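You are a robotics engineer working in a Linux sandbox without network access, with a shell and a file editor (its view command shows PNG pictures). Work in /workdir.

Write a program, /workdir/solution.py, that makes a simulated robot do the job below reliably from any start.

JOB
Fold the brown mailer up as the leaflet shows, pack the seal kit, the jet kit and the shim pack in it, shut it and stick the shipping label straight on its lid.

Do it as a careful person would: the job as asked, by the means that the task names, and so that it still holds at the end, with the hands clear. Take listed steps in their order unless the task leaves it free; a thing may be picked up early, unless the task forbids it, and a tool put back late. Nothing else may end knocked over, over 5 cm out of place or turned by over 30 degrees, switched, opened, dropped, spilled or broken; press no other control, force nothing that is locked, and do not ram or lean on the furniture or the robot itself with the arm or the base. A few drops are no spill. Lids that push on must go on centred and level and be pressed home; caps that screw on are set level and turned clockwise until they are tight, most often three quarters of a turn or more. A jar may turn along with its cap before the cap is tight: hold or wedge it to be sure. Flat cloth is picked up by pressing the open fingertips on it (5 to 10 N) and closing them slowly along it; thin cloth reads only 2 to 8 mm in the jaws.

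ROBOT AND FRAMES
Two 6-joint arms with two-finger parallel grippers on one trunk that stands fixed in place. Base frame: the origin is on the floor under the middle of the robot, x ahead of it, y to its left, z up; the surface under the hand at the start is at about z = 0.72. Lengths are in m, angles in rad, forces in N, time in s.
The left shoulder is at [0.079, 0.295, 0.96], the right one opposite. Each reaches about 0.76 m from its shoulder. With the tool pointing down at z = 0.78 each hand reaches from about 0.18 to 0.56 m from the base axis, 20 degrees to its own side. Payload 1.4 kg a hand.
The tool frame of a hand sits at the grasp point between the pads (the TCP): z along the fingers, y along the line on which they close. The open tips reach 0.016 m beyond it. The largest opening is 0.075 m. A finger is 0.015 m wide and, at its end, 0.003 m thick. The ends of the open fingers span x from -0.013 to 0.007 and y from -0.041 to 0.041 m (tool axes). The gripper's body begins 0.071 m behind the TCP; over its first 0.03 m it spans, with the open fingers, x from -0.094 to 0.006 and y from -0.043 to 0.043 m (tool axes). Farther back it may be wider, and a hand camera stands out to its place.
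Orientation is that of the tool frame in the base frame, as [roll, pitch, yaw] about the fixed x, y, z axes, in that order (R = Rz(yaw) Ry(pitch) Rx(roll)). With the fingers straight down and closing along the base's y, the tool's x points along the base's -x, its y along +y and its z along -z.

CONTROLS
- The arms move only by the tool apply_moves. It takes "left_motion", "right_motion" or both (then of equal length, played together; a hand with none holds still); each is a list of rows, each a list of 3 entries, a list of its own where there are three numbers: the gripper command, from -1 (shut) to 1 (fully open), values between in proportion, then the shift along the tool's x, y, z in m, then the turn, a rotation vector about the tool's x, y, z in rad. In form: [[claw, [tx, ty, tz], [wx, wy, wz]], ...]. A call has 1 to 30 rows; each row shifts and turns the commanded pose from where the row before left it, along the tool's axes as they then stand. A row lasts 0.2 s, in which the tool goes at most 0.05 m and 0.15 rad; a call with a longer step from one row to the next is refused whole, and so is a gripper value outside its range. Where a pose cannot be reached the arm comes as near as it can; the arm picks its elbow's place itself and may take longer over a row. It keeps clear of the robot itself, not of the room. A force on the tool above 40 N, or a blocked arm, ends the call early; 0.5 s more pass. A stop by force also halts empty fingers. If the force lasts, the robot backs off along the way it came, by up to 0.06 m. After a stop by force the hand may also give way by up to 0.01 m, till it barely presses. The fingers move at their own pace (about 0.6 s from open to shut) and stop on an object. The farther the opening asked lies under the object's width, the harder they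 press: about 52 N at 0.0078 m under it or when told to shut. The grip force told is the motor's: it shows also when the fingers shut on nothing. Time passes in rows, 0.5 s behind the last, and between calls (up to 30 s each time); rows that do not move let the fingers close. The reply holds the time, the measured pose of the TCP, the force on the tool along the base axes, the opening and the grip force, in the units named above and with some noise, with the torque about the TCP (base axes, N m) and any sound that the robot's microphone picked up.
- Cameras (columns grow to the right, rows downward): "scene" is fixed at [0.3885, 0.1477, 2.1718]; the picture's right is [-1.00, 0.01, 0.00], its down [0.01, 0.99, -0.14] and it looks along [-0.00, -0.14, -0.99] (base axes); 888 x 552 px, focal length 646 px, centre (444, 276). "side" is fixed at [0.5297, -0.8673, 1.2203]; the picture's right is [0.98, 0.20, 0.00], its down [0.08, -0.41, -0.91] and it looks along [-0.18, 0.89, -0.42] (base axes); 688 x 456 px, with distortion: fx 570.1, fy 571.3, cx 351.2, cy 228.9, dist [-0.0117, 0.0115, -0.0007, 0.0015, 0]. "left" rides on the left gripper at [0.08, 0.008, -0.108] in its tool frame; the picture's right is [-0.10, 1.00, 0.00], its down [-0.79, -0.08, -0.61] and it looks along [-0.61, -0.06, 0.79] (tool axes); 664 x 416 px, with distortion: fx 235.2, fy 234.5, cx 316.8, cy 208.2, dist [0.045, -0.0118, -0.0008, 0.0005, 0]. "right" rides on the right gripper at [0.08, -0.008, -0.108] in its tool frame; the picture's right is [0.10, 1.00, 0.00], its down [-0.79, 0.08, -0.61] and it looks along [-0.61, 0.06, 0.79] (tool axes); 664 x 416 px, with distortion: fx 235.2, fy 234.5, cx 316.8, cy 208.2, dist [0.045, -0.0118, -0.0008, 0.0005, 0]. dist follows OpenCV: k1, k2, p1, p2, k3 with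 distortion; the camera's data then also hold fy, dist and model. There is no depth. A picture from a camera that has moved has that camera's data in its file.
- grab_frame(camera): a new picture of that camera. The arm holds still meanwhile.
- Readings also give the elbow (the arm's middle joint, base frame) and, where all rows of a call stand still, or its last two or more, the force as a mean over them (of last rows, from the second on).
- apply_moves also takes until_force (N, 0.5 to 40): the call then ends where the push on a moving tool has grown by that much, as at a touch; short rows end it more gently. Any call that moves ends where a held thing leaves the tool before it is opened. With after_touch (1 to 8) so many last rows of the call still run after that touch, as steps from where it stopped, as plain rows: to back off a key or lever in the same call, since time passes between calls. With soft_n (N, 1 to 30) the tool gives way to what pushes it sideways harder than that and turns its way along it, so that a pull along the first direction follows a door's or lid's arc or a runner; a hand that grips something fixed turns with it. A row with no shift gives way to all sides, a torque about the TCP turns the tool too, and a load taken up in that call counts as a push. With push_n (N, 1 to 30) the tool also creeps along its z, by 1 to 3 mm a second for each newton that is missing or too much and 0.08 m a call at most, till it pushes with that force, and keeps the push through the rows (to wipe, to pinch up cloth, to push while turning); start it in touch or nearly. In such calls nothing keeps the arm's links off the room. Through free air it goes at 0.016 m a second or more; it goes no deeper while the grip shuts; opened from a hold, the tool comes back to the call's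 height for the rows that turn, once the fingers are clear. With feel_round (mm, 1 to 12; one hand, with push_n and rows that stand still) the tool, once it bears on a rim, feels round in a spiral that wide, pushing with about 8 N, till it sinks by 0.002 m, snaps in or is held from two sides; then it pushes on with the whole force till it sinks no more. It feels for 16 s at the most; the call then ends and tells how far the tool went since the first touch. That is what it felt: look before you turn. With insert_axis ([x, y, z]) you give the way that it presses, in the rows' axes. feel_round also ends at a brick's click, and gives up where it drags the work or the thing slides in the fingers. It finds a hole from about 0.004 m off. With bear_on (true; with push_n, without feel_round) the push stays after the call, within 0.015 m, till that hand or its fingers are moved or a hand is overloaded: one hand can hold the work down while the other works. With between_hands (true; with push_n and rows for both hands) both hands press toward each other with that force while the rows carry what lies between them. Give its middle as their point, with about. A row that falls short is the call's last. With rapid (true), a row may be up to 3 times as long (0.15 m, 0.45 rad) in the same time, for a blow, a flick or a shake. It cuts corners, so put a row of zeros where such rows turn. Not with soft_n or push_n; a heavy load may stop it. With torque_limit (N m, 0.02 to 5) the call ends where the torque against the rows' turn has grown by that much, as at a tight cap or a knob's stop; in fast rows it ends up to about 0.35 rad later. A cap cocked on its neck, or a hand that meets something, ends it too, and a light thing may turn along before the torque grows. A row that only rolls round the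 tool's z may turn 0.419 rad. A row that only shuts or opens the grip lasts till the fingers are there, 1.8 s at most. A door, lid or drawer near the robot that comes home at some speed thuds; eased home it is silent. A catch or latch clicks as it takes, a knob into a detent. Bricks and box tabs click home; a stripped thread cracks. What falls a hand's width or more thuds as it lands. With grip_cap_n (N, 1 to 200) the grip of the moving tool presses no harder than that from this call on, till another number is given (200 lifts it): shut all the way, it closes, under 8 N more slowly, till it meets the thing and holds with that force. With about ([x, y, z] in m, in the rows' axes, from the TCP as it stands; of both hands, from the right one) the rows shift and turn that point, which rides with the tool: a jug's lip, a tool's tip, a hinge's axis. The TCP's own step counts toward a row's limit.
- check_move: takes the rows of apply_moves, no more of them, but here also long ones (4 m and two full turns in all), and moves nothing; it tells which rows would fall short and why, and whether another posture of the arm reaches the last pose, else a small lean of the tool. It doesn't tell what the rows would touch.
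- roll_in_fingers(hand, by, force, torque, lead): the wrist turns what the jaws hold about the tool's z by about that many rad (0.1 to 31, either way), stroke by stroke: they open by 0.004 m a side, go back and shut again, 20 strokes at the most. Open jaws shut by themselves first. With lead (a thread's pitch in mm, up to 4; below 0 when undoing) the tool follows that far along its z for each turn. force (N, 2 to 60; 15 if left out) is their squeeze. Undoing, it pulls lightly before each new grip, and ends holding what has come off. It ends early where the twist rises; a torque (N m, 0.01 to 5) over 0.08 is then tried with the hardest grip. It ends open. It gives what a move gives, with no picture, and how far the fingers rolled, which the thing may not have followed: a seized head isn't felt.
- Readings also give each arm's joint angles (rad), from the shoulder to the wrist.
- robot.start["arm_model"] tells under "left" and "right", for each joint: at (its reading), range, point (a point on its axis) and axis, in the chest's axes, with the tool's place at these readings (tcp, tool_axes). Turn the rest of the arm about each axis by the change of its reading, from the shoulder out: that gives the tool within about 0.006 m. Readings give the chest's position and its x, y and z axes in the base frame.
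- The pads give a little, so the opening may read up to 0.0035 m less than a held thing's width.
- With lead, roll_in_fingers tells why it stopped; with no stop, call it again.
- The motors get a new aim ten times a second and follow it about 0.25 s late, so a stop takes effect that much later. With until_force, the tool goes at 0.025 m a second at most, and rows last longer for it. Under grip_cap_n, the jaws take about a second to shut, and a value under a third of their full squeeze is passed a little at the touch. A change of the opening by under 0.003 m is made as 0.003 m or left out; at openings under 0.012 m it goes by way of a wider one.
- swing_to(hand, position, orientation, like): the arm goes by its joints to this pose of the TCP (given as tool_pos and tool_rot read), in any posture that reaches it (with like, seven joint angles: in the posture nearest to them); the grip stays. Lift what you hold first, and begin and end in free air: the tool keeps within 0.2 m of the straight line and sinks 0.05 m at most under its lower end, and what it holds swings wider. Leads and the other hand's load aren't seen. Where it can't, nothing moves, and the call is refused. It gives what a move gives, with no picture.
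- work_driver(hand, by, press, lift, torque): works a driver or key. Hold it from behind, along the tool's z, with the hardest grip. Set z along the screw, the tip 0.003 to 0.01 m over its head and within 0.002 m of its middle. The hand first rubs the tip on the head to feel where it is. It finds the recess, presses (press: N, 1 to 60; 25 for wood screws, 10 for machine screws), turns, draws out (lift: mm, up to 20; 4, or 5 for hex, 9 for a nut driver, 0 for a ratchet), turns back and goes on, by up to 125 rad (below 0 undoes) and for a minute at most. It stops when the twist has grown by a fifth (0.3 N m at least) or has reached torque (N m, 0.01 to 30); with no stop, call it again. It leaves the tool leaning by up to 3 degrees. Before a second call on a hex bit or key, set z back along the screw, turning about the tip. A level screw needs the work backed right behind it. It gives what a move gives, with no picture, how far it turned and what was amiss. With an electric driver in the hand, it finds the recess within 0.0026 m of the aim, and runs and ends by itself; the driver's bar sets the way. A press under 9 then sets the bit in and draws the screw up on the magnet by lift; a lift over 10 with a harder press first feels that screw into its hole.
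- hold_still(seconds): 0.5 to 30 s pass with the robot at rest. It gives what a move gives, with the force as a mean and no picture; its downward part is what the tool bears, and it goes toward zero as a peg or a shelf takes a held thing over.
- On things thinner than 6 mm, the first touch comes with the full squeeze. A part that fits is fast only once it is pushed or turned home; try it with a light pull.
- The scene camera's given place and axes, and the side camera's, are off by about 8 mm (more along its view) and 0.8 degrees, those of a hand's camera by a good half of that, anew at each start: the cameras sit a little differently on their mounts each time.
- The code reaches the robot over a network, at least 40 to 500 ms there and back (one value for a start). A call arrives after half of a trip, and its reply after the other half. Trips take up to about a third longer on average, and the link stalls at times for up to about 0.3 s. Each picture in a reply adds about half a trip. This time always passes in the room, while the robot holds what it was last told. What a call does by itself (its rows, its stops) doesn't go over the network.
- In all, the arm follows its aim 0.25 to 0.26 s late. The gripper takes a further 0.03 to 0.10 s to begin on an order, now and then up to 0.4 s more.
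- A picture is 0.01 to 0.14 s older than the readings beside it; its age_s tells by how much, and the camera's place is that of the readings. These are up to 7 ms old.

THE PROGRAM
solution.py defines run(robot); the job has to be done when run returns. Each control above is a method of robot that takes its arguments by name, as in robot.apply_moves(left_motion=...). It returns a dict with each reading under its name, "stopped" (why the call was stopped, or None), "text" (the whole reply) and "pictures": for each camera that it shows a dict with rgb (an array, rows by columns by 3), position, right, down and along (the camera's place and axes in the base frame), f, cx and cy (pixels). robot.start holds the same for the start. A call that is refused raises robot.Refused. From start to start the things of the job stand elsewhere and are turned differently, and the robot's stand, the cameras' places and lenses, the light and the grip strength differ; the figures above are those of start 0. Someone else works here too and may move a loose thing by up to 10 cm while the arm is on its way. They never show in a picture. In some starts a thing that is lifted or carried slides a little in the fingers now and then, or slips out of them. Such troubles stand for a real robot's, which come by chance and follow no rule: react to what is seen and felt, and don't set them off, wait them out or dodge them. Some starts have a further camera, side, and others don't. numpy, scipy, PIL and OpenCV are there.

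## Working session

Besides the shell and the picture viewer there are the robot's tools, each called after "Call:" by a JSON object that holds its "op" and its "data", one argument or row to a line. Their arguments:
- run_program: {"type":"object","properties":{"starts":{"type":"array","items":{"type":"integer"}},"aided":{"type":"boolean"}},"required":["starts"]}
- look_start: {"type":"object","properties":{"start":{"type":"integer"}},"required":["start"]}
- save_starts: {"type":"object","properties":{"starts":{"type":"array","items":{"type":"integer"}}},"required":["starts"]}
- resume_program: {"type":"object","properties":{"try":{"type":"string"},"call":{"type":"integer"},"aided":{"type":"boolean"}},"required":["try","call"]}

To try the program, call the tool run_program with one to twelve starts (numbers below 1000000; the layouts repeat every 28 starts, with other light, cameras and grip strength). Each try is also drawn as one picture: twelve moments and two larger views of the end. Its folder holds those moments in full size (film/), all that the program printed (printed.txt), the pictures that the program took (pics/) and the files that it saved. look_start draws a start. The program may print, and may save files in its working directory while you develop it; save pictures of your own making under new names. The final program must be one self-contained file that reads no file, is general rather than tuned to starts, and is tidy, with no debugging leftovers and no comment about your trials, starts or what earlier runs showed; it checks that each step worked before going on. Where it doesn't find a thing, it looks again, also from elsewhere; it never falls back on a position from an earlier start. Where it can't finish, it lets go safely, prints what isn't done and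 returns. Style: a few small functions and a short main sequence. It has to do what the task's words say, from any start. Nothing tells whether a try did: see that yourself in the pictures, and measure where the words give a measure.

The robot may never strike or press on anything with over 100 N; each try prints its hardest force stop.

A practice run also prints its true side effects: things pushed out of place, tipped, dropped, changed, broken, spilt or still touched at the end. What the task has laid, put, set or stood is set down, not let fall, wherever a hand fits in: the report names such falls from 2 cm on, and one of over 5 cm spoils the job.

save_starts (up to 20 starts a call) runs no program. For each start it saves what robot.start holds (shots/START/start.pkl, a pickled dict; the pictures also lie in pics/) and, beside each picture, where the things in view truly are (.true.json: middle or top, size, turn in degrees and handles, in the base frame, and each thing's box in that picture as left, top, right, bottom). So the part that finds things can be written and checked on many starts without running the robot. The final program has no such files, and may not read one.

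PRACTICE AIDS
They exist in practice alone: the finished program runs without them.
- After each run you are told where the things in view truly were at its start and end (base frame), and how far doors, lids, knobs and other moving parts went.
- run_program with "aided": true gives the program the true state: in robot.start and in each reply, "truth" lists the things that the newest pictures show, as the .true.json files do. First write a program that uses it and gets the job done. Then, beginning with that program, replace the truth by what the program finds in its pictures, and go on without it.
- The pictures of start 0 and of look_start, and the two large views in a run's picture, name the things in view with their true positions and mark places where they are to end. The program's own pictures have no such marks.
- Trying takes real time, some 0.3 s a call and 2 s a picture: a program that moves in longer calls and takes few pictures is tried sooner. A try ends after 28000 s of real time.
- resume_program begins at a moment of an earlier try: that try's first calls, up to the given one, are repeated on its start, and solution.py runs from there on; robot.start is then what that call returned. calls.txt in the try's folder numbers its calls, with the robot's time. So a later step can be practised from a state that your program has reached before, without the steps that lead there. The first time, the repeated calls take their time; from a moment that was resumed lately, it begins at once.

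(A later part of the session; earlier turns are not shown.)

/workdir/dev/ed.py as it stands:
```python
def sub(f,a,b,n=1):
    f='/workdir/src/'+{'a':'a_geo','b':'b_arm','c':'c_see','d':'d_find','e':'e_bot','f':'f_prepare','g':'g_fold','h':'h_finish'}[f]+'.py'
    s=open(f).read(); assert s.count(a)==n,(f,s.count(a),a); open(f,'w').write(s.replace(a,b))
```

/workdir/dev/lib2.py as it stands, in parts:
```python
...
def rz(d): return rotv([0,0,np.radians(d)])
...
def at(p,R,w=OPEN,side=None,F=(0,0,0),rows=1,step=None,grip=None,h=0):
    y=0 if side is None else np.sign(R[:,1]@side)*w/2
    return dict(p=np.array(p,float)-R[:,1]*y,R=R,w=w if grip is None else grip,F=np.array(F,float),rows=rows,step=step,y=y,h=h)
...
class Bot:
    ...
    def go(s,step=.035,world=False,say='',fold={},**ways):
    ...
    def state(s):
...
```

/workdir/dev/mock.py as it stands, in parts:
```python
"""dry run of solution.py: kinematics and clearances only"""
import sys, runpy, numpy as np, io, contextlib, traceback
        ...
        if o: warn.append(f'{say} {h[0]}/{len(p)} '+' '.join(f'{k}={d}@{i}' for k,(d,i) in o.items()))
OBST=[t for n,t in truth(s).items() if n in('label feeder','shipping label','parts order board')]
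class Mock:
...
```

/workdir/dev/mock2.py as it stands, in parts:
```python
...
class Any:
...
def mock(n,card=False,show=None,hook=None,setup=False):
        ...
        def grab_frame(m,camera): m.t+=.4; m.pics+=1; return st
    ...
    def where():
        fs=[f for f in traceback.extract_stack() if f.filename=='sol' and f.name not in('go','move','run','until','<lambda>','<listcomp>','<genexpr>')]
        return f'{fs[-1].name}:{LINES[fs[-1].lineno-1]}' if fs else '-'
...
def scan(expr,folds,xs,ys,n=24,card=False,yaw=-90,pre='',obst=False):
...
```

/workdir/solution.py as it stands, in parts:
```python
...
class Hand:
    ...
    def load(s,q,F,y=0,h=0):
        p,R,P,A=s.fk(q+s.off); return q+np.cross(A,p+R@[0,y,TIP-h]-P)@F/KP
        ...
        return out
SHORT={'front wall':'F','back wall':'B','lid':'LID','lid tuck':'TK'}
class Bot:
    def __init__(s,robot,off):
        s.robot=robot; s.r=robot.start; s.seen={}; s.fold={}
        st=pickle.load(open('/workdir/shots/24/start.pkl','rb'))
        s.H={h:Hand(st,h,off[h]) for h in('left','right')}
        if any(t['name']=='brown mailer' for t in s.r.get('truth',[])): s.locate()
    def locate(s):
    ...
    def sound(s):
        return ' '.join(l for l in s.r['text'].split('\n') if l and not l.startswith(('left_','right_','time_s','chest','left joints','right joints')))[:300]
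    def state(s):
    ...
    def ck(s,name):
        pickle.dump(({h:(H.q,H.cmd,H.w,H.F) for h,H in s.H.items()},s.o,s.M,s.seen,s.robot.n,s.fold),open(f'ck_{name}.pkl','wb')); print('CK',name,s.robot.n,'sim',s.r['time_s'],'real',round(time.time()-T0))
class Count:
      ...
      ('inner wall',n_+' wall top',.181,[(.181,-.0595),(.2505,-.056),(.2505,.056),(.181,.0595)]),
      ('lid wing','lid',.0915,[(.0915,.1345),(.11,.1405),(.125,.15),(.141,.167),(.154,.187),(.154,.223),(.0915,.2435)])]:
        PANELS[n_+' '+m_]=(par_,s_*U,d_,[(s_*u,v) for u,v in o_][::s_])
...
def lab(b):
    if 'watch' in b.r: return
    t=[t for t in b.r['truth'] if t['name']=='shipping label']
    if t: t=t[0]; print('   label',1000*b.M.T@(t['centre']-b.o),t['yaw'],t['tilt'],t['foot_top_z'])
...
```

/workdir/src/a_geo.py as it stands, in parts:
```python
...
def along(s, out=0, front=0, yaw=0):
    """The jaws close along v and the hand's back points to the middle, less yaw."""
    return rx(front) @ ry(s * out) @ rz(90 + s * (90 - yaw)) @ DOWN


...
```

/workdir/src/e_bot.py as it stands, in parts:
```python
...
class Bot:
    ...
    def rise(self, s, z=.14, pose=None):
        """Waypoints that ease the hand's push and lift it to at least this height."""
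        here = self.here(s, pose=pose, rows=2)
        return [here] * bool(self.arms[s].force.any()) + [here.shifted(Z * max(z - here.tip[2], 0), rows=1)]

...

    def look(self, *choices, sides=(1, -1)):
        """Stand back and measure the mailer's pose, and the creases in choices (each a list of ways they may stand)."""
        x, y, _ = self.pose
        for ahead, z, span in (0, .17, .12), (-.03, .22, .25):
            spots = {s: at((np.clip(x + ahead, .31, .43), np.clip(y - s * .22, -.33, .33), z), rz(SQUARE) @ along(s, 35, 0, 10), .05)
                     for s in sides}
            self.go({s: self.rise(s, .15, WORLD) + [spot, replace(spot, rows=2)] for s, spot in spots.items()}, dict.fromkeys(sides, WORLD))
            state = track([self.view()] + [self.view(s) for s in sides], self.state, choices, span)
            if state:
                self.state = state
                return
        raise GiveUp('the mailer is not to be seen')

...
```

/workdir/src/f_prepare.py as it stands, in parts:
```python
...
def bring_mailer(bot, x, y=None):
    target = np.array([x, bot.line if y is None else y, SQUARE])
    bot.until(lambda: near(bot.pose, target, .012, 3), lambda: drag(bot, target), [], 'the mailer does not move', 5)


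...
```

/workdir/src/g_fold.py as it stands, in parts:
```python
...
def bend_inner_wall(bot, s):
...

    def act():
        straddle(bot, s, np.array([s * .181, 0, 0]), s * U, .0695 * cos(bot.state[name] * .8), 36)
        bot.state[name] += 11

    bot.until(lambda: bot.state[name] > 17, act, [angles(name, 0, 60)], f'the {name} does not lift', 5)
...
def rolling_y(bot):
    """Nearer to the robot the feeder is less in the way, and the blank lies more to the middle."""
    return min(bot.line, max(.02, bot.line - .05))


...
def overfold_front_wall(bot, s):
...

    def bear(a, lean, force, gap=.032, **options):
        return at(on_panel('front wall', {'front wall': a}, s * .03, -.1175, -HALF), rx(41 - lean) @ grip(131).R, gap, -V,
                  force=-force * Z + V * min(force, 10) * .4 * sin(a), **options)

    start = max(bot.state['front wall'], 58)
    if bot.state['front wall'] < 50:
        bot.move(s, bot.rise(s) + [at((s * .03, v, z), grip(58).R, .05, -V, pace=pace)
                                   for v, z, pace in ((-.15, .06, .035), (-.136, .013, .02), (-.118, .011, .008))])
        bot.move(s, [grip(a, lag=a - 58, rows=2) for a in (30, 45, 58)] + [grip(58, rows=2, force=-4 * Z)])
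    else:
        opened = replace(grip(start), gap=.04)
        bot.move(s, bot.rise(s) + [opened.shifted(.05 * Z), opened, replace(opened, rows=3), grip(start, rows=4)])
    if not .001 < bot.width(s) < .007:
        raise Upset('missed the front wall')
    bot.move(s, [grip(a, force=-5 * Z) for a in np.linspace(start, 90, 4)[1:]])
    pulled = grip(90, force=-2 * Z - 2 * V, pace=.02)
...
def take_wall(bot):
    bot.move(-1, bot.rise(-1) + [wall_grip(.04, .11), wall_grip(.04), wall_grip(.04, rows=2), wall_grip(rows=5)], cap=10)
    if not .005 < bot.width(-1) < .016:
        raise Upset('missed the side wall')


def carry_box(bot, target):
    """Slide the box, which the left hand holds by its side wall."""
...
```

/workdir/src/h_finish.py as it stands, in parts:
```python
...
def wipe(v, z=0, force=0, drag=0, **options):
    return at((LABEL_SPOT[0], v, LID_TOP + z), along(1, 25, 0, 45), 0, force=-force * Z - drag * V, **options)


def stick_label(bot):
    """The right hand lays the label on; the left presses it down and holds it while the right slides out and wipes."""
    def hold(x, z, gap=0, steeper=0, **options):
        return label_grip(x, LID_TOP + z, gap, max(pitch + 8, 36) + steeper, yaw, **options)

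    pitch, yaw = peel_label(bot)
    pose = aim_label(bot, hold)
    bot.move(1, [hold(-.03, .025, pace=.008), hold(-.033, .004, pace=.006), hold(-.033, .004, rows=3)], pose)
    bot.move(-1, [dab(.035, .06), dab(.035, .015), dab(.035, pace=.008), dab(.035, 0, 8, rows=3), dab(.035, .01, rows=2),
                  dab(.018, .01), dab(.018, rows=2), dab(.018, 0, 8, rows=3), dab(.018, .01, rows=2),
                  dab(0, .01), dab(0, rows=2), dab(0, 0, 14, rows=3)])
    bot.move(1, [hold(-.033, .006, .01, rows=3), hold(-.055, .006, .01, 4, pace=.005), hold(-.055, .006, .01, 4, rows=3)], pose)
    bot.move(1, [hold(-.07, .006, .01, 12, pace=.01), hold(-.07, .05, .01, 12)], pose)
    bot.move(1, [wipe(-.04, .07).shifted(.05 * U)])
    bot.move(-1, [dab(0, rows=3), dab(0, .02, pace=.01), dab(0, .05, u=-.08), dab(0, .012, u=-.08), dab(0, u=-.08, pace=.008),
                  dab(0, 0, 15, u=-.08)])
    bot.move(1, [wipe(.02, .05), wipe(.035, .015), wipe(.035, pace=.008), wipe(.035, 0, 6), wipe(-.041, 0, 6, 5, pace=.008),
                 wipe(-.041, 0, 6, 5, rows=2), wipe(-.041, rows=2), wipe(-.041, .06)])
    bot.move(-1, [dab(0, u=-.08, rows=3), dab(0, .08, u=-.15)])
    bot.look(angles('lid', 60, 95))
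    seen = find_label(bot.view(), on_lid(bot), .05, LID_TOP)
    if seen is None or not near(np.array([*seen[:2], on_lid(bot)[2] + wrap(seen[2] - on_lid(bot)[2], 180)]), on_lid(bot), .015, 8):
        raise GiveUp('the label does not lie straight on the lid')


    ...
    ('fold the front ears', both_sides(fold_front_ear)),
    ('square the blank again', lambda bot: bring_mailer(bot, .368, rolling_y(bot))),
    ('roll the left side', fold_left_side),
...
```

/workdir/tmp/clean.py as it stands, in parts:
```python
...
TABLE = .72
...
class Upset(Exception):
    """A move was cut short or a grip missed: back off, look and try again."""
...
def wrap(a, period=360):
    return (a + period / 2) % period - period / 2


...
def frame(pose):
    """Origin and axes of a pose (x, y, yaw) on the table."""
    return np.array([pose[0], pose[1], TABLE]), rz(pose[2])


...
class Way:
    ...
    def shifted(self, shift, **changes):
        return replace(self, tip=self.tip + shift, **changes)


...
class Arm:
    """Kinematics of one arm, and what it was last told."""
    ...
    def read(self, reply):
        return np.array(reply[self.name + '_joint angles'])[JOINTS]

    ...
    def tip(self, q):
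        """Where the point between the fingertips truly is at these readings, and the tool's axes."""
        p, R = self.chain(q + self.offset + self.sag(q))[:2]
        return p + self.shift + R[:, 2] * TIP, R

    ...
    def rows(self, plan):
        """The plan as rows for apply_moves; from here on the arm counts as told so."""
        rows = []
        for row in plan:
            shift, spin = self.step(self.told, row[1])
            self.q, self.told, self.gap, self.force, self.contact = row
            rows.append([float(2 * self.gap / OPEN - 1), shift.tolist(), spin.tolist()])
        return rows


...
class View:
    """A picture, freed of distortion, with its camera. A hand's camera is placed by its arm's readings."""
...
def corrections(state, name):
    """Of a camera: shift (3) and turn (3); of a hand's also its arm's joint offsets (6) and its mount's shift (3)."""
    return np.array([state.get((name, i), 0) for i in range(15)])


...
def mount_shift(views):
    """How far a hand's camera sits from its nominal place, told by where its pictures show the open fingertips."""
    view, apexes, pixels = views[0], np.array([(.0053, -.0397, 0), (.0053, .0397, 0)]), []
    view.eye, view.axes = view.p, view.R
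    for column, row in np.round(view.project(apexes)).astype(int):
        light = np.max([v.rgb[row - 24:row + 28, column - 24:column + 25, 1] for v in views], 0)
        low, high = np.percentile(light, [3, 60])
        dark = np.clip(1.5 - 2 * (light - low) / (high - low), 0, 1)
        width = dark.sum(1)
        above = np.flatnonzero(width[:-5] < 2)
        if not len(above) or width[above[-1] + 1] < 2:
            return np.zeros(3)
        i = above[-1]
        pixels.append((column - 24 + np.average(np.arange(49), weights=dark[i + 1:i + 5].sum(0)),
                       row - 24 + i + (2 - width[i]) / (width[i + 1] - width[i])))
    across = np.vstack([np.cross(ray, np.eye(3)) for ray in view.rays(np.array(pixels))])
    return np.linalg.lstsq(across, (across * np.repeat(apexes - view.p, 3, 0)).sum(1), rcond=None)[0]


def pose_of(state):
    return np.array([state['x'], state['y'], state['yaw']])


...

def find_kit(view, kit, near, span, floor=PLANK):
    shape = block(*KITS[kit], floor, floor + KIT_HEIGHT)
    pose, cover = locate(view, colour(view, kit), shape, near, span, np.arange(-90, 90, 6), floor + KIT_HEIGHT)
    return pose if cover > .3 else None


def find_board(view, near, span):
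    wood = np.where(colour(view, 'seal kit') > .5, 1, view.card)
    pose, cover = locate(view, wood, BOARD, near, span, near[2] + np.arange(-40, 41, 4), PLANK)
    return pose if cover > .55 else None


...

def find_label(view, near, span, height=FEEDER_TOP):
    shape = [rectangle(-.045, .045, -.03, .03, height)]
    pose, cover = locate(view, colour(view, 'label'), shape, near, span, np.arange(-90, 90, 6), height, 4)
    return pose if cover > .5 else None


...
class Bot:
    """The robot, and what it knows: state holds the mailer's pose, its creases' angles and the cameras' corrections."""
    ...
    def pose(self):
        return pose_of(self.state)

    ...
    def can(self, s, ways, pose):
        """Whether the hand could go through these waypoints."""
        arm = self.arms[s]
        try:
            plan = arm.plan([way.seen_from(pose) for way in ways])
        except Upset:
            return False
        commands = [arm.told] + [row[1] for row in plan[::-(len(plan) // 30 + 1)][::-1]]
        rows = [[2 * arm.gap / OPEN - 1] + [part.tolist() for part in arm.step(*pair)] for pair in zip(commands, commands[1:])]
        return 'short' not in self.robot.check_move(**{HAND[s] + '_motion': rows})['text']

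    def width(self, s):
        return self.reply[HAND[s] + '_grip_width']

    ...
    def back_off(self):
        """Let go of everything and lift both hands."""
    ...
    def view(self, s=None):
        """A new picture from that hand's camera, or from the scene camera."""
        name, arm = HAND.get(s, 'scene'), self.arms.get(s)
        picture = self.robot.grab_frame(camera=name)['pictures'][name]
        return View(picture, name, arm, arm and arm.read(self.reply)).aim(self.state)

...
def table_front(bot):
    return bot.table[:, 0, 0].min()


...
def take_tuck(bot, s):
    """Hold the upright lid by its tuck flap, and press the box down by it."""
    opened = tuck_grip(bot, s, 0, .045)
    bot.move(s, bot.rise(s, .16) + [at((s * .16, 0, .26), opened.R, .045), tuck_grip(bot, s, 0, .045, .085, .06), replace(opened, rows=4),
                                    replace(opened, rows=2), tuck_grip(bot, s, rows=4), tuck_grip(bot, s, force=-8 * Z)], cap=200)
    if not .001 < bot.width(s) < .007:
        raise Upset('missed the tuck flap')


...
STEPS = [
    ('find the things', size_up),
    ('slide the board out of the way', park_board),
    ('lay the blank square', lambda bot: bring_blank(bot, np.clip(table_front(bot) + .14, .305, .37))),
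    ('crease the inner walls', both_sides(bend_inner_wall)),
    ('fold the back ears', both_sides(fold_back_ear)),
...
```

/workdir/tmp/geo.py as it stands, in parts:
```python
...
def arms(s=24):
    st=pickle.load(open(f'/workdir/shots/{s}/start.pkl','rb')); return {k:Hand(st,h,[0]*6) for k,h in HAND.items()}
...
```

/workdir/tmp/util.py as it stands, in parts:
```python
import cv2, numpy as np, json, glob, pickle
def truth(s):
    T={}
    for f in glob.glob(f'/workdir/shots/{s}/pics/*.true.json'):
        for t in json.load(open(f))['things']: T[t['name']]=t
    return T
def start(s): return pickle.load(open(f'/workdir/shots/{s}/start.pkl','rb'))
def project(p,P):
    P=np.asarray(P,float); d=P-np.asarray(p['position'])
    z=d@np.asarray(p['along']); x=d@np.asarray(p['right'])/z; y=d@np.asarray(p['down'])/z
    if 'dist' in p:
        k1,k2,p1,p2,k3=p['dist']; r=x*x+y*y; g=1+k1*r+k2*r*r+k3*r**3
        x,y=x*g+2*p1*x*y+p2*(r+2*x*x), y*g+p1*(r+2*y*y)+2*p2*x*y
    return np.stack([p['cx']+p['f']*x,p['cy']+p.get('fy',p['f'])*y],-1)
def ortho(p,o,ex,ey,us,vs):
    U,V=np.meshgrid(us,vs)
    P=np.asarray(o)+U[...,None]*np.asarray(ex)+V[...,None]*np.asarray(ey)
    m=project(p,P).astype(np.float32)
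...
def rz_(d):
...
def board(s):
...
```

View /workdir/tmp/v.png

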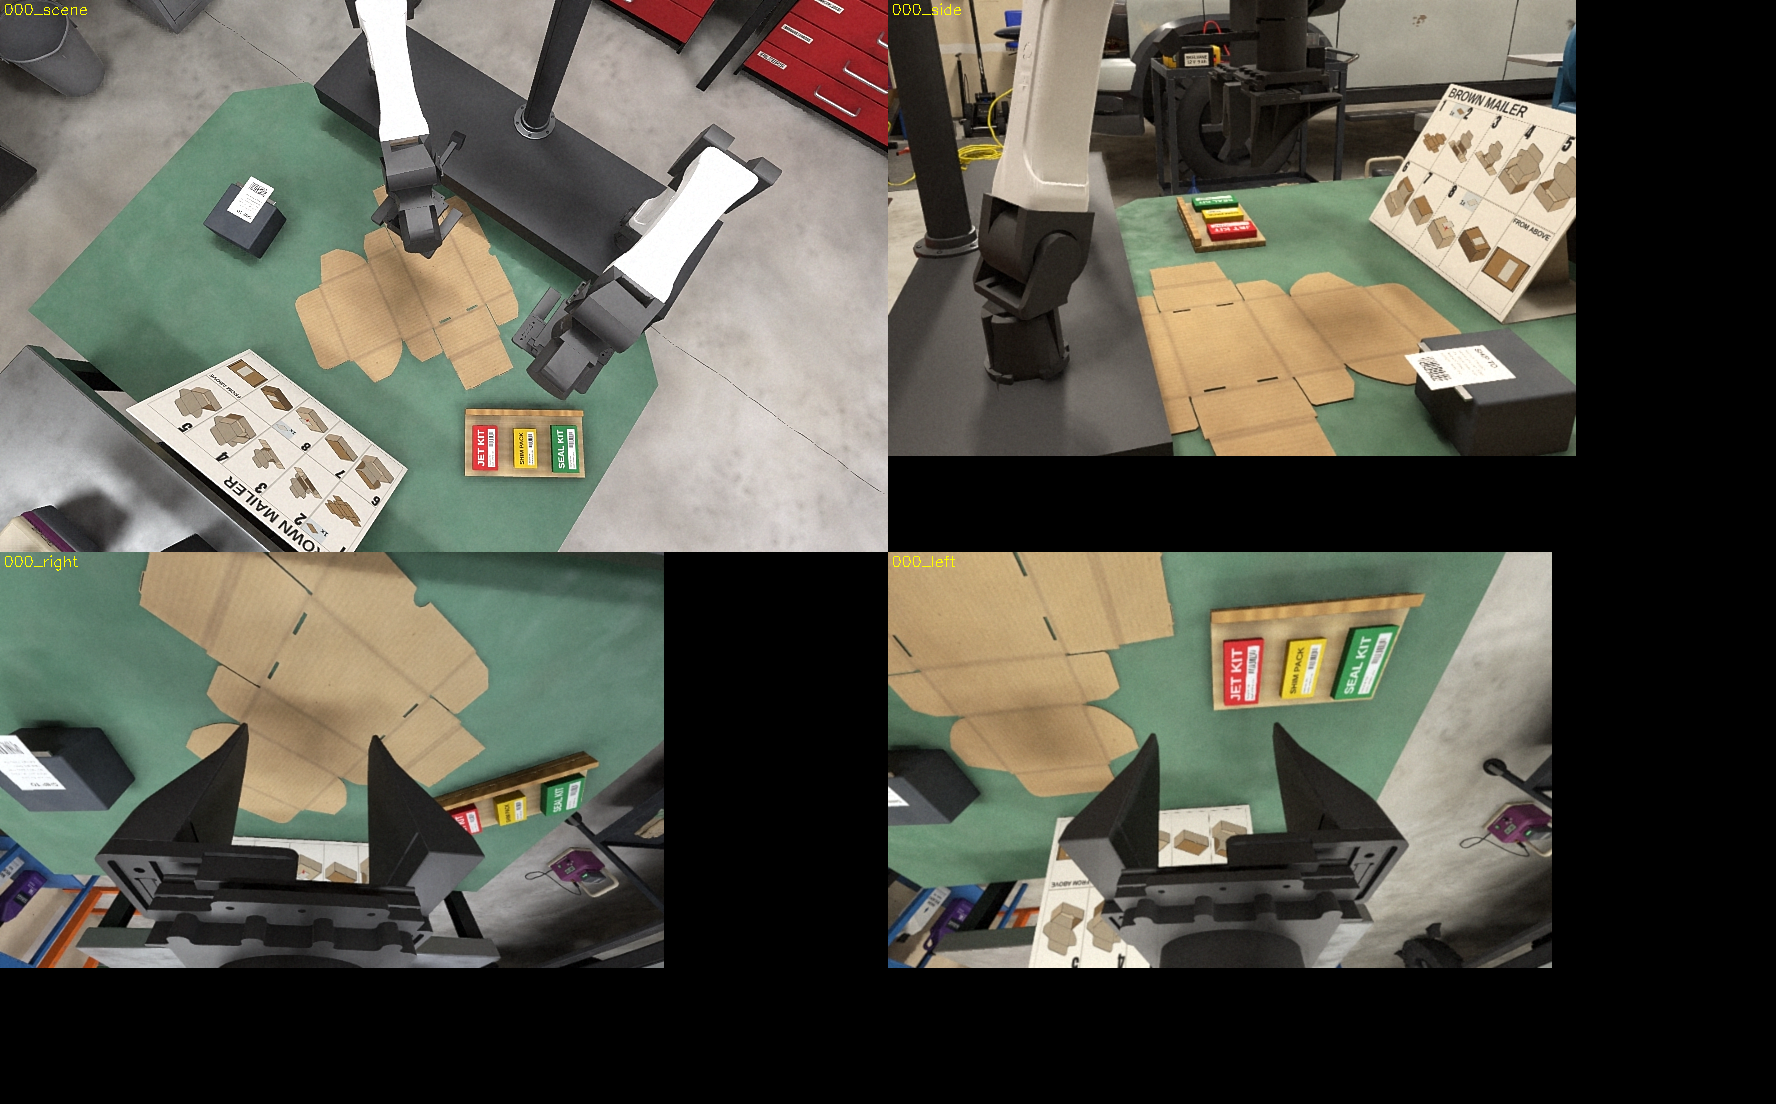

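```bash
cd /workdir/dev; python - <<'EOF'
from ed import sub
sub('g',"max(.02, bot.line - .05)","max(.02, bot.line - .038)")
sub('h',"bring_mailer(bot, .368, rolling_y(bot))","bring_mailer(bot, .395, rolling_y(bot))")
sub('h',"hold(-.07, .05, .01, 12)], pose)","hold(-.07, .025, .01, 12), hold(-.07, .035, .01, 12).shifted(-.07 * V)], pose)")
sub('h',"wipe(-.04, .07).shifted(.05 * U)","wipe(-.04, .06).shifted(.07 * U)")
sub('e','''    def look(self, *choices, sides=(1, -1)):
        """Stand back and measure the mailer's pose, and the creases in choices (each a list of ways they may stand)."""
        x, y, _ = self.pose
        for ahead, z, span in (0, .17, .12), (-.03, .22, .25):
            spots = {s: at((np.clip(x + ahead, .31, .43), np.clip(y - s * .22, -.33, .33), z), rz(SQUARE) @ along(s, 35, 0, 10), .05)
                     for s in sides}
            self.go({s: self.rise(s, .15, WORLD) + [spot, replace(spot, rows=2)] for s, spot in spots.items()}, dict.fromkeys(sides, WORLD))
''','''    def stand_back(self, sides, x, y, z=.17):
        """Take these hands to where their cameras see that place from either side."""
        spots = {s: at((np.clip(x, .31, .43), np.clip(y - s * .22, -.33, .33), z), rz(SQUARE) @ along(s, 35, 0, 10), .05) for s in sides}
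        self.go({s: self.rise(s, .15, WORLD) + [spot, replace(spot, rows=2)] for s, spot in spots.items()}, dict.fromkeys(sides, WORLD))

    def look(self, *choices, sides=(1, -1)):
        """Stand back and measure the mailer's pose, and the creases in choices (each a list of ways they may stand)."""
        for ahead, z, span in (0, .17, .12), (-.03, .22, .25):
            self.stand_back(sides, self.state['x'] + ahead, self.state['y'], z)
''')
sub('g',"""    def act():
        take_wall(bot)
        carry_box(bot, target)""","""    def act():
        bot.stand_back([1], *target[:2])
        take_wall(bot)
        carry_box(bot, target)""")
sub('g',"((-.15, .06, .035), (-.136, .013, .02), (-.118, .011, .008))","((-.142, .06, .035), (-.135, .013, .02), (-.118, .011, .008))")
EOF
cd ..; dev/mockall; python dev/mock2.py 24 card show
```

```text
 0:t=773 1:t=776 2:t=769 3:t=770 4:t=767 5:t=766 6:t=775 7:t=776 8:t=772 9:t=779 10:t=770 11:t=769 12:t=784 13:t=776 14:t=767 15:t=775 16:t=787 17:t=772 18:t=781 19:t=772 20:t=771 21:t=770 22:t=773 23:t=782 24:t=770 25:t=775 26:t=770 27:t=769
16:   3 straddle:g27 board 5 -1 fing 16/21
23:   3 straddle:g27 board 8 -1 fing 16/21
15:   3 straddle:g34 slab 34 -1 6/9 7
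6:   6 overfold_front_wall:g157 slab 33 -1 10/14 8
7:   6 overfold_front_wall:g157 slab 32 -1 10/14 8
13:   6 overfold_front_wall:g157 slab 34 -1 10/14 8
15:   6 overfold_front_wall:g157 slab 32 -1 10/14 8
25:   6 overfold_front_wall:g157 slab 30 -1 10/14 8
2:   9 roll_side:g238 board 6 -1 body 16/25
10:   9 roll_side:g238 board 5 -1 fing 16/25
13:   9 roll_side:g238 board 6 -1 body 16/25
16:   9 roll_side:g238 board 4 -1 fing 16/25
18:   9 roll_side:g238 board 6 -1 body 16/25
23:   9 roll_side:g238 board 3 -1 fing 16/25
27:   9 roll_side:g238 board 8 -1 fing 16/25
19:   15 peel_label:h177 slab 31 1 19/37 9
23:   15 stick_label:h212 arms 10 4/31 5 1
23:   15 stick_label:h216 arms 4 2/6 8 12
0 find the things 25 6 [ 3.77e-01 -1.90e-02 -9.90e+01]
1 slide the board out of the way 46 13 [ 3.77e-01 -1.90e-02 -9.90e+01]
2 lay the blank square 60 16 [ 3.16e-01  3.20e-02 -9.00e+01]
3 crease the inner walls 134 40 [ 3.16e-01  3.20e-02 -9.00e+01]
4 fold the back ears 211 64 [ 3.16e-01  3.20e-02 -9.00e+01]
5 crease the back wall 244 74 [ 4.0e-01  3.2e-02 -9.0e+01]
6 fold the front wall 309 96 [ 3.45e-01  2.00e-02 -9.00e+01]
7 fold the front ears 369 108 [ 3.45e-01  2.00e-02 -9.00e+01]
8 square the blank again 382 111 [ 3.95e-01  2.00e-02 -9.00e+01]
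9 roll the left side 440 133 [ 3.95e-01  2.00e-02 -9.00e+01]
10 roll the right side 499 156 [  0.395   0.102 -90.   ]
11 stand the box ready 518 161 [  0.415   0.    -90.   ]
12 pack the kits 619 189 [  0.415   0.    -90.   ]
13 fold the wings 670 205 [  0.415   0.    -90.   ]
14 shut the lid 698 215 [  0.415   0.    -90.   ]
15 stick the label on 750 229 [  0.415   0.    -90.   ]
16 put the board back 770 236 [  0.415   0.    -90.   ]
start 24: t=770 calls=236 pics=113 line=0.032 front=0.17
  3 straddle:g27 riw 1 1 tip 18/21
  3 straddle:g34 riw 2 1 tip 2/9
  3 straddle:g27 liw 1 -1 tip 18/21
  3 straddle:g34 liw 3 -1 tip 2/9
  4 fold_over:g63 rbe -1 1 tip 16/22
  4 fold_over:g63 lbe -1 -1 tip 16/22
  5 take_ear:g96 rbe -1 1 tip 18/22
  5 act:g123 rbe -1 1 tip 0/11
  5 take_ear:g96 lbe -1 -1 tip 21/22
  5 act:g127 rbe -1 1 tip 6/10
  5 act:g127 lbe -1 -1 tip 4/10
  5 act:g129 lbe -1 -1 tip 0/11
  5 act:g131 lbe -1 -1 tip 0/8
  6 straddle:g27 fw -1 -1 tip 14/16
  6 straddle:g32 fw -1 -1 tip 0/6
  6 straddle:g34 fw -1 -1 tip 0/9
  6 overfold_front_wall:g157 fw 0 -1 tip 13/14
  6 overfold_front_wall:g159 fw 2 -1 tip 0/8
  6 overfold_front_wall:g171 fw -1 -1 tip 0/10
  7 act:g206 fw 3 -1 tip 23/24
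  7 act:g207 rfe -1 1 tip 0/6
  7 act:g212 fw -1 -1 tip 20/29
  7 act:g213 fw -1 -1 tip 0/18
  7 act:g207 lfe -1 -1 tip 0/6
  9 take_ear:g96 rbe -1 1 tip 18/22
  9 act:g279 rbe -1 1 tip 0/11
  9 roll_side:g238 rbe -1 1 tip 0/25
  9 roll_side:g238 liw -1 -1 tip 20/25
  9 roll_side:g247 rbe -1 1 tip 0/11
  9 roll_side:g247 rfe 1 1 fing 0/3
  9 latch_side:g256 low -1 -1 tip 2/8
  9 latch_side:g256 lwt -1 -1 fing 2/8
  9 latch_side:g256 lfe -1 -1 fing 2/8
  9 latch_side:g256 lbe -1 -1 fing 2/8
  9 latch_side:g256 liw -1 -1 fing 2/8
  9 latch_side:g257 lbe 2 -1 tip 0/8
  9 latch_side:g257 low 0 -1 fing 4/8
  9 latch_side:g257 liw 1 -1 tip 0/8
  9 latch_side:g257 lwt 0 -1 fing 4/8
  9 latch_side:g261 lbe -1 -1 fing 0/7
  9 latch_side:g261 low -1 -1 tip 0/7
  9 latch_side:g261 liw -1 -1 fing 0/7
  9 latch_side:g261 lwt -1 -1 fing 0/7
  9 latch_side:g261 lfe -1 -1 fing 0/7
  9 latch_side:g262 lbe 2 -1 tip 0/9
  9 latch_side:g262 low 0 -1 fing 0/9
  9 latch_side:g262 liw 2 -1 fing 0/9
  9 latch_side:g262 lwt 0 -1 fing 0/9
  10 take_wall:g294 lfe -1 -1 tip 18/23
  10 take_wall:g294 lbe -1 -1 tip 18/23
  10 take_wall:g294 low 0 -1 tip 18/23
  10 take_wall:g294 liw -1 -1 fing 18/23
  10 take_wall:g294 lwt -1 -1 fing 18/23
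  10 carry_box:g305 lfe -1 -1 fing 8/12
  10 carry_box:g305 lbe -1 -1 tip 10/12
  10 carry_box:g305 liw -1 -1 fing 10/12
  10 carry_box:g305 low -1 -1 fing 8/12
  10 carry_box:g305 lwt -1 -1 fing 10/12
  10 act:g319 lfe -1 -1 tip 0/1
  10 act:g319 lbe -1 -1 tip 0/1
  10 act:g319 low 0 -1 tip 0/1
  10 act:g319 liw -1 -1 fing 0/1
  10 act:g319 lwt -1 -1 fing 0/1
  10 roll_side:g238 lfe -1 -1 tip 0/25
  10 roll_side:g238 lbe -1 -1 tip 0/25
  10 roll_side:g238 low 0 -1 tip 0/25
  10 roll_side:g238 liw -1 -1 fing 0/25
  10 roll_side:g238 lwt -1 -1 fing 0/25
  10 roll_side:g238 riw -1 1 tip 20/25
  10 roll_side:g247 lfe -1 -1 tip 0/11
  10 roll_side:g247 lbe -1 -1 tip 0/11
  10 roll_side:g247 low 0 -1 tip 0/11
  10 roll_side:g247 liw -1 -1 fing 0/11
  10 roll_side:g247 lwt -1 -1 fing 0/11
  10 latch_side:g256 row -1 1 tip 2/8
  10 latch_side:g256 rwt -1 1 fing 2/8
  10 latch_side:g256 rfe -1 1 fing 2/8
  10 latch_side:g256 rbe -1 1 fing 2/8
  10 latch_side:g256 riw -1 1 fing 2/8
  10 latch_side:g257 rbe 2 1 tip 0/8
  10 latch_side:g257 row 0 1 fing 4/8
  10 latch_side:g257 riw 1 1 tip 0/8
  10 latch_side:g257 rwt 0 1 fing 4/8
  10 latch_side:g261 rbe -1 1 fing 0/7
  10 latch_side:g261 row -1 1 tip 0/7
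  10 latch_side:g261 riw -1 1 fing 0/7
  10 latch_side:g261 rwt -1 1 fing 0/7
  10 latch_side:g261 rfe -1 1 fing 0/7
  10 latch_side:g262 rbe 2 1 tip 0/9
  10 latch_side:g262 row 0 1 fing 0/9
  10 latch_side:g262 riw 2 1 fing 0/9
  10 latch_side:g262 rwt 0 1 fing 0/9
  10 leave_wall:g309 lfe -1 -1 tip 0/8
  10 leave_wall:g309 lbe -1 -1 tip 0/8
  10 leave_wall:g309 low 0 -1 tip 0/8
  10 leave_wall:g309 liw -1 -1 fing 0/8
  10 leave_wall:g309 lwt -1 -1 fing 0/8
  11 take_wall:g294 lfe -1 -1 tip 18/23
  11 take_wall:g294 lbe -1 -1 tip 18/23
  11 take_wall:g294 low 0 -1 tip 18/23
  11 take_wall:g294 liw -1 -1 fing 18/23
  11 take_wall:g294 lwt -1 -1 fing 18/23
  11 carry_box:g305 lfe -1 -1 fing 10/14
  11 carry_box:g305 low -1 -1 tip 10/14
  11 carry_box:g305 liw -1 -1 fing 10/14
  11 carry_box:g305 lwt -1 -1 fing 10/14
  11 carry_box:g305 lbe -1 -1 tip 12/14
  11 leave_wall:g309 lfe -1 -1 tip 0/8
  11 leave_wall:g309 lbe -1 -1 tip 0/8
  11 leave_wall:g309 low 0 -1 tip 0/8
  11 leave_wall:g309 liw -1 -1 fing 0/8
  11 leave_wall:g309 lwt -1 -1 fing 0/8
  13 take_tuck:h79 tuck 0 -1 tip 16/21
  13 act:h107 rw -1 1 tip 0/11
  13 act:h109 lid 0 -1 fing 10/13
  13 act:h109 tuck 0 -1 fing 10/13
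  13 act:h109 rw 0 1 fing 10/13
  13 act:h110 lid 0 -1 fing 0/11
  13 act:h110 tuck 0 -1 fing 0/11
  13 act:h110 rw 0 1 fing 0/11
  13 leave_tuck:h86 tuck 0 -1 tip 0/12
  13 act:h107 lw -1 -1 tip 0/11
  13 act:h109 lw 0 -1 fing 10/13
  13 act:h110 lw 0 -1 fing 0/11
  14 take_tuck:h79 tuck 0 1 tip 16/21
  14 act:h131 tuck 0 1 tip 0/16
  14 act:h135 lid -1 -1 fing 2/9
  14 act:h135 tuck -4 -1 wrist 8/9
  14 act:h135 lw -1 -1 fing 2/9
  14 act:h136 lid -1 -1 fing 0/5
  14 act:h136 tuck -4 -1 wrist 0/5
  14 act:h136 lw 0 -1 body 0/5
  14 act:h137 lid -1 -1 body 0/6
  14 act:h137 tuck -9 -1 wrist 5/6
  14 act:h137 lw -1 -1 body 0/6
  14 act:h138 fw 3 1 tip 0/8
  14 act:h138 lid -1 -1 body 0/8
  14 act:h138 lw -1 -1 body 0/8
  14 act:h138 tuck -12 -1 wrist 6/8
  14 act:h140 lid -1 -1 body 0/5
  14 act:h140 lw -1 -1 body 0/5
  14 act:h140 tuck -12 -1 wrist 0/5
  15 stick_label:h215 fw 0 1 tip 10/11
  15 stick_label:h215 tuck 0 1 tip 6/11
```

```bash
cd /workdir; cat > dev/harness.py <<'EOF'


# ================================================================ development harness
import pickle, traceback, time, copy, glob, os, sys
T0 = time.time()
OPT = dict(resume=None, first=None, last=99, then=None, snap=())
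LOG = None
SHORT = {'front wall': 'F', 'back wall': 'B', 'lid': 'LID', 'tuck': 'TK'}
def ab(n): return SHORT.get(n, ''.join(w[0] for w in n.split()))
def log(*a):
    LOG.write(' '.join(map(str, a)) + '\n'); LOG.flush()
def mm(x, k=1000): return ','.join(f'{a * k:.0f}' for a in x)
def where():
    fs = [f for f in traceback.extract_stack() if f.filename.endswith('solution.py') and f.lineno < NLINES and f.name not in ('go', 'move', 'run', 'until', '<lambda>', '<listcomp>', '<genexpr>', 'view', 'stand_back')]
    return '/'.join(f.name for f in fs[-2:]) + f':{fs[-1].lineno}' if fs else '-'
class Spy:
    def __init__(s, robot):
        s.r = robot; s.n = 0; s.start = robot.start; s.Refused = robot.Refused; s.T = {}; s.shown = {}; s.npic = 0; s.t = 0; s.take(robot.start)
    def take(s, r):
        s.t = r.get('time_s', s.t)
        for t in r.get('truth', []):
            n = t['name'].replace('brown mailer ', '').replace('lid wing', 'wing').replace('lid tuck', 'tuck').replace('tuck flap', 'tuck')
            s.T[n] = dict(t, n=s.n)
    def __getattr__(s, k):
        def f(**a):
            s.n += 1
            try: r = getattr(s.r, k)(**a)
            except s.Refused as e:
                log(s.n, 'REFUSED', k, e); raise
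            s.take(r)
            if k == 'grab_frame':
                s.npic += 1
                p = r['pictures'][a['camera']]; p['seq'] = s.npic
            if k == 'check_move' and 'short' in r['text']: log(s.n, 'check', where(), r['text'][:150].replace('\n', ' '))
            if k == 'apply_moves':
                extra = ' '.join(l for l in r['text'].split('\n') if l and not l.startswith(('left_', 'right_', 'time_s', 'chest', 'left joints', 'right joints', 'truth')))[:300]
                if extra or r['stopped']: log(s.n, '!!', where(), r['stopped'], '|', extra)
            return r
        return f
    def changes(s, bot):
        o = []
        for n, t in s.T.items():
            if n == 'brown mailer':
                d = rz(-bot.state['yaw']) @ (np.array(t['centre']) - [*bot.pose[:2], TABLE])
                o.insert(0, f"M{mm(d)}/{wrap(t['yaw'] - bot.state['yaw']):.0f}" + (f"/T{t['tilt']}" if t['tilt'] else ''))
            elif 'now' in t and abs(t['now'] - s.shown.get(n, 0)) > 1.4:
                o.append(f"{ab(n)}={t['now']:.0f}"); s.shown[n] = t['now']
        return ' '.join(o)
_go, _track, _View, _look, _survey = Bot.go, track, View.__init__, Bot.look, survey
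def go(bot, ways, poses=(), **options):
    try: _go(bot, ways, poses, **options)
    except Upset as e:
        log(bot.robot.n, 'UPSET', where(), e, bot.robot.changes(bot)); raise
    o = []; origin, axes = frame(bot.pose)
    for s in ways:
        a = bot.arms[s]; p = a.tip(a.read(bot.reply))[0]
        o.append(f"{a.name[0].upper()} {mm(axes.T @ (p - origin))} e{mm(axes.T @ (p - a.tip(a.q)[0]))} F{mm(axes.T @ bot.reply[a.name + '_force'], 1)} w{bot.width(s) * 1000:.0f}")
    wh = where()
    if any(k in wh for k in OPT['snap']):
        for c in OPT.get('cams', ['side']):
            try: bot.robot.grab_frame(camera=c); o.append(f'pic{bot.robot.npic}')
            except Exception: pass
    log(bot.robot.n, f'{bot.robot.t:.0f}s', wh, *o, bot.robot.changes(bot))
Bot.go = go
def view_init(v, picture, name, arm=None, q=None):
    _View(v, picture, name, arm, q); v.meta = ({k: x for k, x in picture.items() if k != 'rgb'}, name, q)
View.__init__ = view_init
LOOKS = []
def track(views, state, choices, span):
    t = time.process_time(); new = _track(views, state, choices, span); spy = BOT.robot
    LOOKS.append(dict(views=[v.meta for v in views], state=dict(state), choices=choices, span=span, new=new, truth=copy.deepcopy(spy.T), n=spy.n, where=where()))
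    pickle.dump(LOOKS, open('looks.pkl', 'wb'))
    if new is None: log('   LOOK failed'); return new
    o = [f"{ab(k)} {state[k]:.0f}>{new[k]:.0f}" + (f"({spy.T[k]['now']:.0f}{'?' * (spy.T[k]['n'] < spy.n - 3)})" if k in spy.T else '') for k in dict.fromkeys(k for c in choices for k in c[0])]
    t_ = spy.T.get('brown mailer'); e = ''
    if t_: e = f"err {mm(pose_of(new)[:2] - t_['centre'][:2])}/{wrap(new['yaw'] - t_['yaw']):.1f}"
    log(f"   LOOK#{len(LOOKS) - 1} pic{spy.npic} {mm(pose_of(new)[:2])}/{new['yaw']:.1f} moved {mm((pose_of(new) - pose_of(state))[:2])}/{new['yaw'] - state['yaw']:.1f} {e}", *o, f'cpu {time.process_time() - t:.1f}')
    return new
def look(bot, *a, **k):
    _look(bot, *a, **k); checkpoint(bot, f'c{bot.robot.n}')
Bot.look = look
TRUE = {'board': 'parts order board', 'label': 'shipping label'}
def survey(bot, *names):
    v = _survey(bot, *names); o = []
    for n in names:
        p, t = bot.things[n], bot.robot.T.get(TRUE.get(n, n))
        o.append(f"{n} {mm(p[:2])}/{p[2]:.0f}" + (f" err {mm(p[:2] - t['centre'][:2])}/{wrap(p[2] - t['yaw'], 90):.0f} z{t['centre'][2] - TABLE:.3f} T{t['tilt']}" if t else ''))
    log(f'   SURVEY pic{bot.robot.npic}', *o); return v
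for _n in ('find_board', 'find_kit', 'find_label'):
    def _f(*a, _g=globals()[_n], _n=_n, **k):
        r = _g(*a, **k)
        if a[0].arm or _n == 'find_label': log('   ', _n, a[0].name, f'pic{BOT.robot.npic}', None if r is None else f'{mm(r[:2])}/{r[2]:.0f}')
        return r
    globals()[_n] = _f
_Upset = Upset.__init__
def upset_init(e, *a):
    _Upset(e, *a)
    if LOG and 'reach' not in str(a): log('   raise', *a, where())
Upset.__init__ = upset_init
STEP = [0]
def checkpoint(bot, name):
    d = {k: v for k, v in vars(bot).items() if k not in ('robot', 'arms', 'reply')}
    pickle.dump((d, {s: vars(a) for s, a in bot.arms.items()}, {k: v for k, v in bot.reply.items() if k != 'pictures'}, bot.robot.n, STEP[0], bot.robot.T), open(f'ck_{name}.pkl', 'wb'))
def run(robot):
    global LOG, BOT
    LOG = open('log.txt', 'w'); spy = Spy(robot); first = 0
    if OPT['resume']:
        d, arms, reply, spy.n, first, spy.T = pickle.load(open(glob.glob('/workdir/runs/%03d_*/ck_%s.pkl' % OPT['resume'][:2] if len(OPT['resume']) == 2 else '/workdir/runs/%03d_start%d/ck_%s.pkl' % OPT['resume'])[0], 'rb'))
        bot = Bot.__new__(Bot); vars(bot).update(d, robot=spy, reply=reply, arms={s: Arm.__new__(Arm) for s in arms})
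        for s in arms: vars(bot.arms[s]).update(arms[s])
    else:
        bot = Bot(spy)
    BOT = bot; first = first if OPT['first'] is None else OPT['first']
    try:
        if OPT['then']: OPT['then'](bot)
        for i, (name, step) in list(enumerate(STEPS))[first:OPT['last'] + 1]:
            STEP[0] = i; log(f'==== {i} {name} call {spy.n} sim {spy.t:.0f} real {time.time() - T0:.0f}')
            if i: checkpoint(bot, f's{i}')
            step(bot)
            if i == 0: log('   CAL', *[f"{n} {np.round(corrections(bot.state, n) * ([1000] * 3 + [1] * 9 + [1000] * 3), 1).tolist()}" for n in ('scene', 'right', 'left')], f'line {bot.line:.3f} front {table_front(bot):.3f}')
        STEP[0] += 1; checkpoint(bot, f's{STEP[0]}'); log(f'==== END call {spy.n} sim {spy.t:.0f} real {time.time() - T0:.0f}')
        print('done', spy.n, round(spy.t))
    except (GiveUp, Upset, robot.Refused) as e:
        log('==== FAILED', STEP[0], repr(e)); print('FAILED step', STEP[0], str(e)[:100], spy.n, round(spy.t))
        if not OPT.get('stay'): bot.back_off()
    except Exception:
        log(traceback.format_exc()); print(traceback.format_exc()[-400:])
    log('TRUTH', *[f"{ab(n)}={t['now']:.0f}" for n, t in spy.T.items() if 'now' in t])
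EOF
cat > dev/build <<'EOF'
#!/bin/bash
# usage: dev/build [harness options, python]   -> solution.py
cd /workdir
cat src/*.py > tmp/clean.py
if [ -n "$1" ]; then cat tmp/clean.py dev/harness.py > solution.py; echo "NLINES = $(wc -l < tmp/clean.py)" >> solution.py; echo "$1" >> solution.py; else cp tmp/clean.py solution.py; fi
python -c "import runpy; runpy.run_path('solution.py')"
EOF
dev/build "OPT.update(last=5)"
```

```text
(no output)
```

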